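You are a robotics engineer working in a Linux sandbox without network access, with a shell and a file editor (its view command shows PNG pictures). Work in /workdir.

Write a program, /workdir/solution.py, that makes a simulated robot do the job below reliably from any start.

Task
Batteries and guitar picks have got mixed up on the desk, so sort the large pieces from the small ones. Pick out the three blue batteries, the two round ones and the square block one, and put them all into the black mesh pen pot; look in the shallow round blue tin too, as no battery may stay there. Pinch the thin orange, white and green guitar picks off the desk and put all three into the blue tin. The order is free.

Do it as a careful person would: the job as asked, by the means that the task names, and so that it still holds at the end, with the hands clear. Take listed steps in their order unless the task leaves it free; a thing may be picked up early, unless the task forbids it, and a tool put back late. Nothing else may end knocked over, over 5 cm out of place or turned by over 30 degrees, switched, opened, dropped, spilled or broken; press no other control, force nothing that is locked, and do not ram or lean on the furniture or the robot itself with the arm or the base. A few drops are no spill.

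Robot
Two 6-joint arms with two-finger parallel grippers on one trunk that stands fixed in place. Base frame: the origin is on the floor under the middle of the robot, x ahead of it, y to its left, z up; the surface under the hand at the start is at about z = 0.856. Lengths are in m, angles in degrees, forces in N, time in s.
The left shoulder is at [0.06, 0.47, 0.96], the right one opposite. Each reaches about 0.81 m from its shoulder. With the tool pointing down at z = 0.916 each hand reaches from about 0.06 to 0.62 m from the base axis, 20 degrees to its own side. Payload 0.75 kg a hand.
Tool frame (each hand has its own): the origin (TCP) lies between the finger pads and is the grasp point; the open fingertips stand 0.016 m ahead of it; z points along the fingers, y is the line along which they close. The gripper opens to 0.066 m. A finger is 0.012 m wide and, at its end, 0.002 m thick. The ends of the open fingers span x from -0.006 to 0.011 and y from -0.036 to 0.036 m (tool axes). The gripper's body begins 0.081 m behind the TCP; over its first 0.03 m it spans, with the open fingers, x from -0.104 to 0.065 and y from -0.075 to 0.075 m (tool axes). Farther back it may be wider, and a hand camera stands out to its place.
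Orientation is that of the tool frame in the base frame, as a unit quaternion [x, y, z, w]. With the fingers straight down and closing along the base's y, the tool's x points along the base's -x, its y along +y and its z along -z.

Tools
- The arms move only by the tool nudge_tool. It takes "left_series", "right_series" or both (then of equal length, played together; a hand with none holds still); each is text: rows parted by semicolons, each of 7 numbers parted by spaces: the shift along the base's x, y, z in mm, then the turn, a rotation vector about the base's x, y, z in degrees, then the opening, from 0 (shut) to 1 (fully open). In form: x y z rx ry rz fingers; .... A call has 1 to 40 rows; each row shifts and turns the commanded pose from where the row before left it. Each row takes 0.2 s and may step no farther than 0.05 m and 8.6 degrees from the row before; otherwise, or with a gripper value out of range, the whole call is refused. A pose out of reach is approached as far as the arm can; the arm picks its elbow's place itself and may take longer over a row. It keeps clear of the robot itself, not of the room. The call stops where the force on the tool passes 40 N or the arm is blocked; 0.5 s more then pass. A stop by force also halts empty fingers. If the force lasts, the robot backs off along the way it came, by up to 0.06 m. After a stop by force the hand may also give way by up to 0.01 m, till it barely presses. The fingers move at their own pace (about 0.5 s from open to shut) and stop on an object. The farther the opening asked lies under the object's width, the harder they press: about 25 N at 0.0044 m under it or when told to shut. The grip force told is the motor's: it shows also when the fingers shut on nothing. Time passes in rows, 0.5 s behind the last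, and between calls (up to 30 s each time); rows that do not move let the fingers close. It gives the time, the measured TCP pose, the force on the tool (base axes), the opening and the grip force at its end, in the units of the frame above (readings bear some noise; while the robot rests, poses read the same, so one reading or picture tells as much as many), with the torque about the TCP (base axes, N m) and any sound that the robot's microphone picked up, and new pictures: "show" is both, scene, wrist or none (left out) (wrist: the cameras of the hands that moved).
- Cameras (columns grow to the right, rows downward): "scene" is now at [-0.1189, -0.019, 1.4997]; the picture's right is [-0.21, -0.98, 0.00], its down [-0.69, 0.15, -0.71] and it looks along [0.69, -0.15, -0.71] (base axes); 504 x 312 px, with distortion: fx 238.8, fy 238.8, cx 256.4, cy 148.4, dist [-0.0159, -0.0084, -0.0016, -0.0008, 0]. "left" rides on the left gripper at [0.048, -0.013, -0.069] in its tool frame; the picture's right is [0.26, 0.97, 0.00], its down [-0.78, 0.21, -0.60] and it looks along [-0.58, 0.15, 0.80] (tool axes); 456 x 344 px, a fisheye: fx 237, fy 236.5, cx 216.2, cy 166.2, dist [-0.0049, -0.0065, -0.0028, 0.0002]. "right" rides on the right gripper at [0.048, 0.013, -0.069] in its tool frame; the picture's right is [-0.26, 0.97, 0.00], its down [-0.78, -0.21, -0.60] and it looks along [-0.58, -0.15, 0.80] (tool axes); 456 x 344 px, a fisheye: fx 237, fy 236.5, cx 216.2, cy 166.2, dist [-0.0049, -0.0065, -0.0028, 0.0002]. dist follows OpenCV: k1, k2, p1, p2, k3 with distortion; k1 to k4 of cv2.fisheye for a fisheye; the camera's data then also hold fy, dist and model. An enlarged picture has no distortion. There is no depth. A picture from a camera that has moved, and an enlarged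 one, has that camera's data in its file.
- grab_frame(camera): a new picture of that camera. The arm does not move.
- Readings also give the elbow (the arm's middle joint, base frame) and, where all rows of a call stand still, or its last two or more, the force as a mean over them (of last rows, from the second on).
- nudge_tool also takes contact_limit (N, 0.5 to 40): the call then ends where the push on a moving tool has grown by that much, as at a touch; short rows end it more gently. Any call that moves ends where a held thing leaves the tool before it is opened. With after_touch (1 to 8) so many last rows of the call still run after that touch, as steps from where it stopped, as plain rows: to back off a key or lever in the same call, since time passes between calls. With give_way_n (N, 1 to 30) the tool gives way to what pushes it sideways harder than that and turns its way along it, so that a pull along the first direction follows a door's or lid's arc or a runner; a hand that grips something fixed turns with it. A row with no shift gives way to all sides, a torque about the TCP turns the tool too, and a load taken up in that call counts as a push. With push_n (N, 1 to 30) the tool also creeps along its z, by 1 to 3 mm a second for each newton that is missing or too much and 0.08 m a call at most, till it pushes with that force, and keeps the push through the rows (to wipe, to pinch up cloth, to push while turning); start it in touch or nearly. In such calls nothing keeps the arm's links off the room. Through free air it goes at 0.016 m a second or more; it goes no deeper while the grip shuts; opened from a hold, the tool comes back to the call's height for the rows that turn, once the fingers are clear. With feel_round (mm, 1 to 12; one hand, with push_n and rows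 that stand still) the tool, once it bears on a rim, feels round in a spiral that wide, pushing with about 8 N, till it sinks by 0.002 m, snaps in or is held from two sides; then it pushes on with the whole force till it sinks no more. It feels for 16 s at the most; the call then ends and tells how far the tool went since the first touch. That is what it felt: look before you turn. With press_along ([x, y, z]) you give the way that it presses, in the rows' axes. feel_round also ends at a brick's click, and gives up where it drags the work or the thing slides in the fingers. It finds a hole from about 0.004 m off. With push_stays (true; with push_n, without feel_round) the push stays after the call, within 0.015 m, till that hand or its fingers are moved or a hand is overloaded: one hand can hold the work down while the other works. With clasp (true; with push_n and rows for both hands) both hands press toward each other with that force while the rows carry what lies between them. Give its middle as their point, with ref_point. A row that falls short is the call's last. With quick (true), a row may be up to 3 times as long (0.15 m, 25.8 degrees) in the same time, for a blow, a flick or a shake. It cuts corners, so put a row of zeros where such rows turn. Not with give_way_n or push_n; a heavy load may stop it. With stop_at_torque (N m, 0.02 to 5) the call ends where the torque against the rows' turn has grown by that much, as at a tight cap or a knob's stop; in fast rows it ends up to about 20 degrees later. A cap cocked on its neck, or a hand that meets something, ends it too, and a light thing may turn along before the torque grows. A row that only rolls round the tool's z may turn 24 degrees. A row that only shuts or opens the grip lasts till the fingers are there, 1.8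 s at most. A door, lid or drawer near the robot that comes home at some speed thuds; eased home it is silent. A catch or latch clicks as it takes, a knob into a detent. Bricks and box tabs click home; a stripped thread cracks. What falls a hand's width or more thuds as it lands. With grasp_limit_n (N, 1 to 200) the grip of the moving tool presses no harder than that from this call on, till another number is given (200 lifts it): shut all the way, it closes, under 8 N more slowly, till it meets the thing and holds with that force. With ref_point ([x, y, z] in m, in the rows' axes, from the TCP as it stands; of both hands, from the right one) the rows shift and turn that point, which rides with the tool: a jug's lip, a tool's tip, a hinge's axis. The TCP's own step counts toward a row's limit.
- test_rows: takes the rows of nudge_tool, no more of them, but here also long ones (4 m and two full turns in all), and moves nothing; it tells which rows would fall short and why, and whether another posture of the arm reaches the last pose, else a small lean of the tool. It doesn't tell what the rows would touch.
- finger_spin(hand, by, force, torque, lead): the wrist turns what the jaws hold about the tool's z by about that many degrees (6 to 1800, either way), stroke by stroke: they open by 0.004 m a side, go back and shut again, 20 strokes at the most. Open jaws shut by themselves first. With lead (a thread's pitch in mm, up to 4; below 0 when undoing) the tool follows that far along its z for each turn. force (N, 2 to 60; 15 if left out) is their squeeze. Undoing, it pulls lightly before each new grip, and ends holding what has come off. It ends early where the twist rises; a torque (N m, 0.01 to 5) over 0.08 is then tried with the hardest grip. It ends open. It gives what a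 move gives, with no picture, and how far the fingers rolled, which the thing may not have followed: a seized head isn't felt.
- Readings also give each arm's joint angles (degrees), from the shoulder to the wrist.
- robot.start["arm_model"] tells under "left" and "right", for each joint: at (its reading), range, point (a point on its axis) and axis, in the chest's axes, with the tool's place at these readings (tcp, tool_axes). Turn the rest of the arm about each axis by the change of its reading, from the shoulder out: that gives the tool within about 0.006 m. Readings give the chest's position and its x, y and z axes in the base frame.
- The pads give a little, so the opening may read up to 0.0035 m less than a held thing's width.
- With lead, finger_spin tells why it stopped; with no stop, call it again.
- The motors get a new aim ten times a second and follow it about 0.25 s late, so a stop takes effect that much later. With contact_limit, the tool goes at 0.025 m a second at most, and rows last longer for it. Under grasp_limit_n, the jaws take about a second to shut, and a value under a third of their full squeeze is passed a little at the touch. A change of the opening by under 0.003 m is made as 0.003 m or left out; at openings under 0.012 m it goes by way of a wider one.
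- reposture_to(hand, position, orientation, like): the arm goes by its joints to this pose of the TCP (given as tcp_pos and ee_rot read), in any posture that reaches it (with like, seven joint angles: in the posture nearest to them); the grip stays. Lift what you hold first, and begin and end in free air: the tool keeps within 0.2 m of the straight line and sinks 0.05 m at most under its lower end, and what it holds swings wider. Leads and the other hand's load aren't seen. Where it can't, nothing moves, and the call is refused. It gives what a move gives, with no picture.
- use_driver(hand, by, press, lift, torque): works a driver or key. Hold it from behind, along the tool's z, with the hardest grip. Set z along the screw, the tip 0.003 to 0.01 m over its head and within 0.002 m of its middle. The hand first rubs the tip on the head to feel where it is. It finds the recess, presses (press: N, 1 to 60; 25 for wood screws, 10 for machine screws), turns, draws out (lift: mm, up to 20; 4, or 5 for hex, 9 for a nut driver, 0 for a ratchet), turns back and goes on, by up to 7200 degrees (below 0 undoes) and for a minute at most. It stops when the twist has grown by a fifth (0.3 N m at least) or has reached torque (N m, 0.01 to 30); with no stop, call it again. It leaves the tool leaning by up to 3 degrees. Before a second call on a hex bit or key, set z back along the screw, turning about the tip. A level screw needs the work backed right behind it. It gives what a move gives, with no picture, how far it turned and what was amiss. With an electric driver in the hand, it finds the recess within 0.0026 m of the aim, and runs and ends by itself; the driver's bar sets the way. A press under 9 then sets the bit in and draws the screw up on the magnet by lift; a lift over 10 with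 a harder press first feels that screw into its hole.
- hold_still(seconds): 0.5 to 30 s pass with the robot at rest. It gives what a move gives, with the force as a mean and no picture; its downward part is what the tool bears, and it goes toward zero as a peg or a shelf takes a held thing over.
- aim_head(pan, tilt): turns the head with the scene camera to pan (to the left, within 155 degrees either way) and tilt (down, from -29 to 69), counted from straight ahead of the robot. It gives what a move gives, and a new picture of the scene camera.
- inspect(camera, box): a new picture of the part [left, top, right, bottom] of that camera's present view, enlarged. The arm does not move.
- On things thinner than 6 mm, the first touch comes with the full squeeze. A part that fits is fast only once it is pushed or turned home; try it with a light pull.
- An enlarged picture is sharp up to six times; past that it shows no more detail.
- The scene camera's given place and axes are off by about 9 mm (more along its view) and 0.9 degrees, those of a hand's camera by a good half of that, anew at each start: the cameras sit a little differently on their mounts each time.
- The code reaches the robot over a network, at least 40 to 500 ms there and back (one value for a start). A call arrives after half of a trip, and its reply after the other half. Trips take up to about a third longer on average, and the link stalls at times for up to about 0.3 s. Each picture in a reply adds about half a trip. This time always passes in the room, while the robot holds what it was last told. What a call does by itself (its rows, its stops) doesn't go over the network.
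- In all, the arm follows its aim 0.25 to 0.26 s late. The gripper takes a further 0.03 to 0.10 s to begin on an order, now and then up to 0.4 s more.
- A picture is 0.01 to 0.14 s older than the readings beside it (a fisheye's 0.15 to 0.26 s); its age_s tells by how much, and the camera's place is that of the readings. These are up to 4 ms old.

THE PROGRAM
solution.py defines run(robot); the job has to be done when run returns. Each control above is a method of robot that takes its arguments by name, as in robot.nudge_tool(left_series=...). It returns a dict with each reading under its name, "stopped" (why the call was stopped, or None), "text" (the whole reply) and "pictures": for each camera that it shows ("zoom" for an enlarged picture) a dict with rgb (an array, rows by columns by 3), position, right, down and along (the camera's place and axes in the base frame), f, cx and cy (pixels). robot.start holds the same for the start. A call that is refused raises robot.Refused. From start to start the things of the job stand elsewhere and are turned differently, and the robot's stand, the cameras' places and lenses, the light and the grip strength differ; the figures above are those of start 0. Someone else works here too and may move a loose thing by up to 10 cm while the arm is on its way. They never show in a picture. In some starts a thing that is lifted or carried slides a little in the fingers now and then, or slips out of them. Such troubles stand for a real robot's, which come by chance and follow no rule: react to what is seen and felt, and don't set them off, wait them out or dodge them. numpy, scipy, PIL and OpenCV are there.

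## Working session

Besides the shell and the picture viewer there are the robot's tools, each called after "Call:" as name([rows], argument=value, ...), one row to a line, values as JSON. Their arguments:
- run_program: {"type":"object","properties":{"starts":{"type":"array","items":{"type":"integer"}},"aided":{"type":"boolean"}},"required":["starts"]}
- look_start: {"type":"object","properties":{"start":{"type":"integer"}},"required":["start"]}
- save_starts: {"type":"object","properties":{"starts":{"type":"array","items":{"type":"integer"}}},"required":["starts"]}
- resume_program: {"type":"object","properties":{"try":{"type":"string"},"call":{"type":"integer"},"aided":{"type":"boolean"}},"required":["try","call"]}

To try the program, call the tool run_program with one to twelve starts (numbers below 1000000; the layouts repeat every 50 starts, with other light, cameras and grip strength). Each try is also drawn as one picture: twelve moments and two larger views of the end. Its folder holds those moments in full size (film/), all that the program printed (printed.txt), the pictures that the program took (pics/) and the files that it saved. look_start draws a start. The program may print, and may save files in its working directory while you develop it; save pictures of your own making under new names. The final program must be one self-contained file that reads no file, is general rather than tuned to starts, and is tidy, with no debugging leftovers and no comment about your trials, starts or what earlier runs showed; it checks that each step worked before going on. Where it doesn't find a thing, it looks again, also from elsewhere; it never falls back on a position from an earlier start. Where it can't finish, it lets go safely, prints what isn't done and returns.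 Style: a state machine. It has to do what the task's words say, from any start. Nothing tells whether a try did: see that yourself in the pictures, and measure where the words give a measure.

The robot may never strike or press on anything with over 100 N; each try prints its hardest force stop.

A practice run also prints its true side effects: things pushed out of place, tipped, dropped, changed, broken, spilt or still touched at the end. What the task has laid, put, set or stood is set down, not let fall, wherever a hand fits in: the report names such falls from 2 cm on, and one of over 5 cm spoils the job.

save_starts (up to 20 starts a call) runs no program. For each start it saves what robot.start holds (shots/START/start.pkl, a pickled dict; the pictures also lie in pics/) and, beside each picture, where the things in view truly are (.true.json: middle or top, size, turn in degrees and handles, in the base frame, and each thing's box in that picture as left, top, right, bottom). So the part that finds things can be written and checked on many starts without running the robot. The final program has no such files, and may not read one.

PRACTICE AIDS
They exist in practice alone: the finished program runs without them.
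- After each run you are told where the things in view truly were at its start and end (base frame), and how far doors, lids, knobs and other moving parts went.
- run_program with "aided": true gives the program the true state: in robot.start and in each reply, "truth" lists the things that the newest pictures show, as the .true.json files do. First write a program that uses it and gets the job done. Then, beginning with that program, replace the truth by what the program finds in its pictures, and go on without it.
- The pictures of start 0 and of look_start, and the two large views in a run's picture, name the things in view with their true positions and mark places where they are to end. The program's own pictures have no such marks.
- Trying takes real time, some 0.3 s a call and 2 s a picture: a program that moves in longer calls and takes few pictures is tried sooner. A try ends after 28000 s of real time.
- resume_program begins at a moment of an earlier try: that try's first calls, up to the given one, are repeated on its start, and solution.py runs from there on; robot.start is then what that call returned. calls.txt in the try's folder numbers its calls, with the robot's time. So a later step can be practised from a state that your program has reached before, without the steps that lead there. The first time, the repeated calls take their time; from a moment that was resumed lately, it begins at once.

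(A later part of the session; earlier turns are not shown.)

View /workdir/dev/t.png

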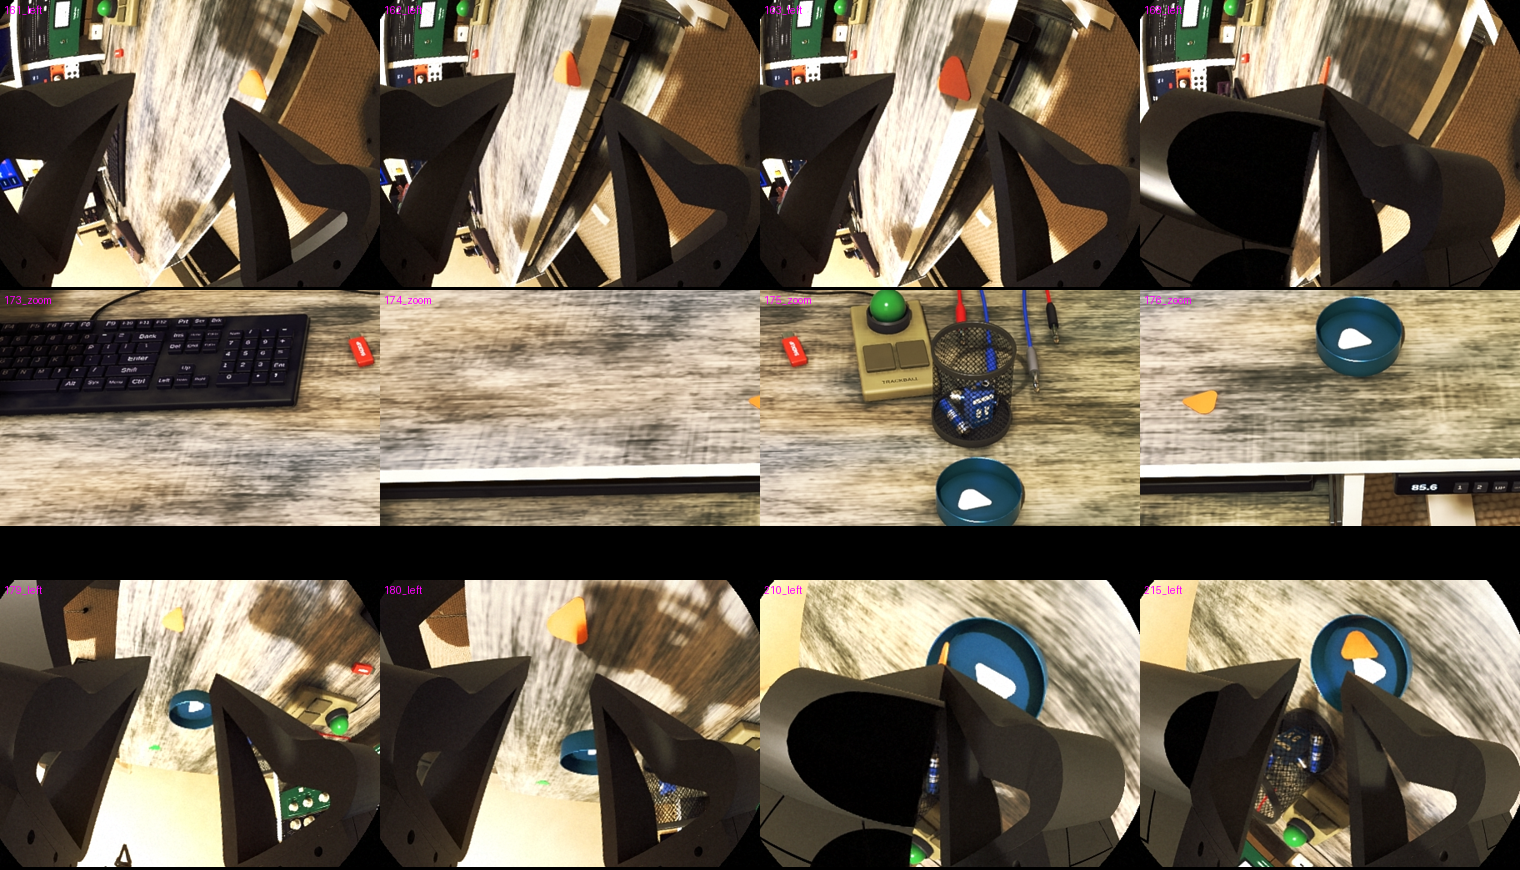

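View /workdir/dev/t2.png

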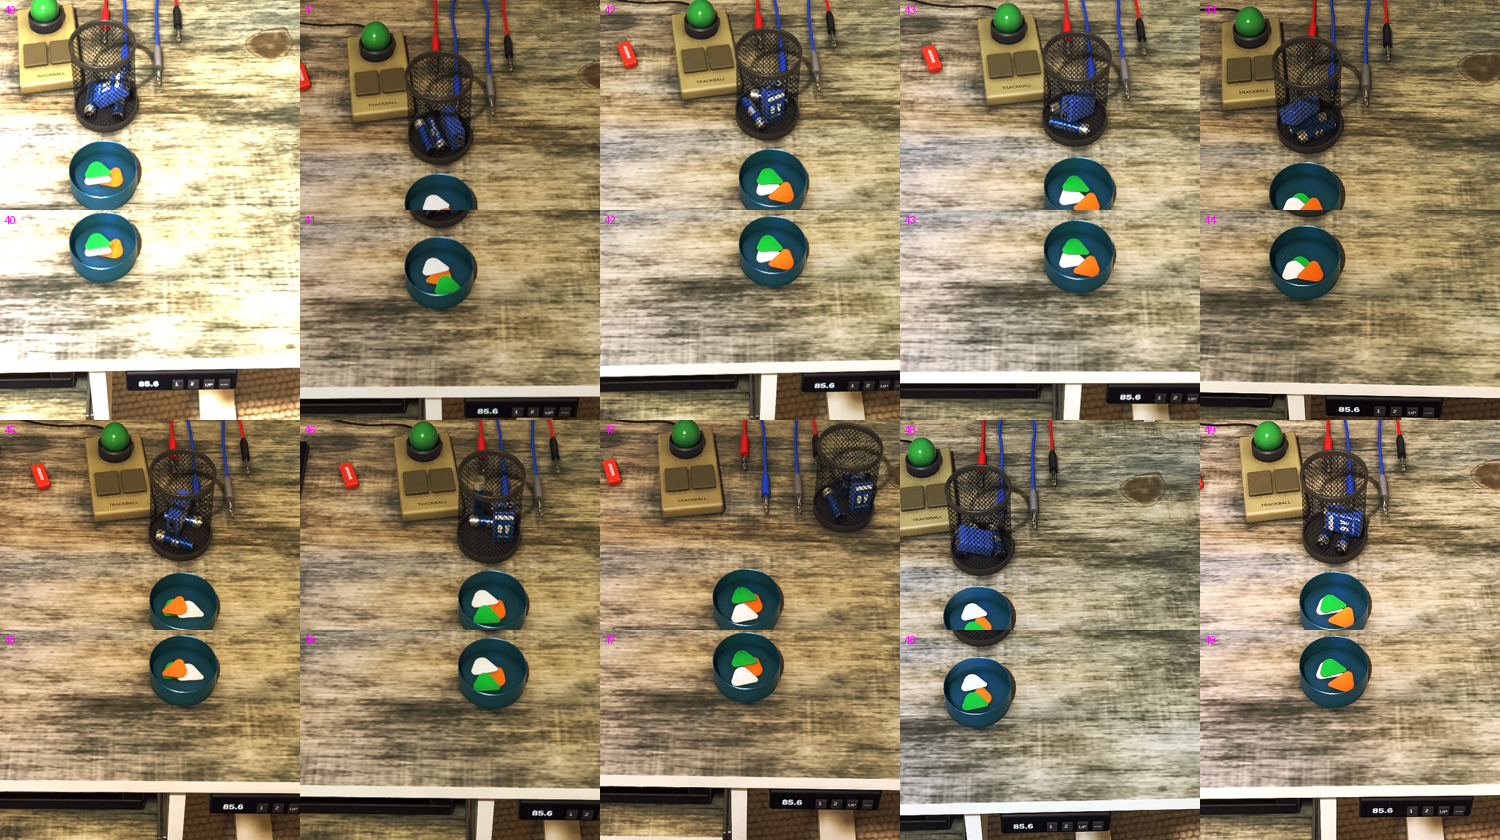

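```bash
cd /workdir && cmp solution.py runs/039_start49/solution.py && cmp solution.py runs/037_start59/solution.py && echo same; grep -nE "open\(|pickle|truth|imwrite|\.save\(|TODO|debug|trial|start [0-9]" solution.py; awk 'length>120' solution.py | wc -l; tail -4 solution.py
```

```text
same
0


def run(robot):
    Job(robot).run()
```

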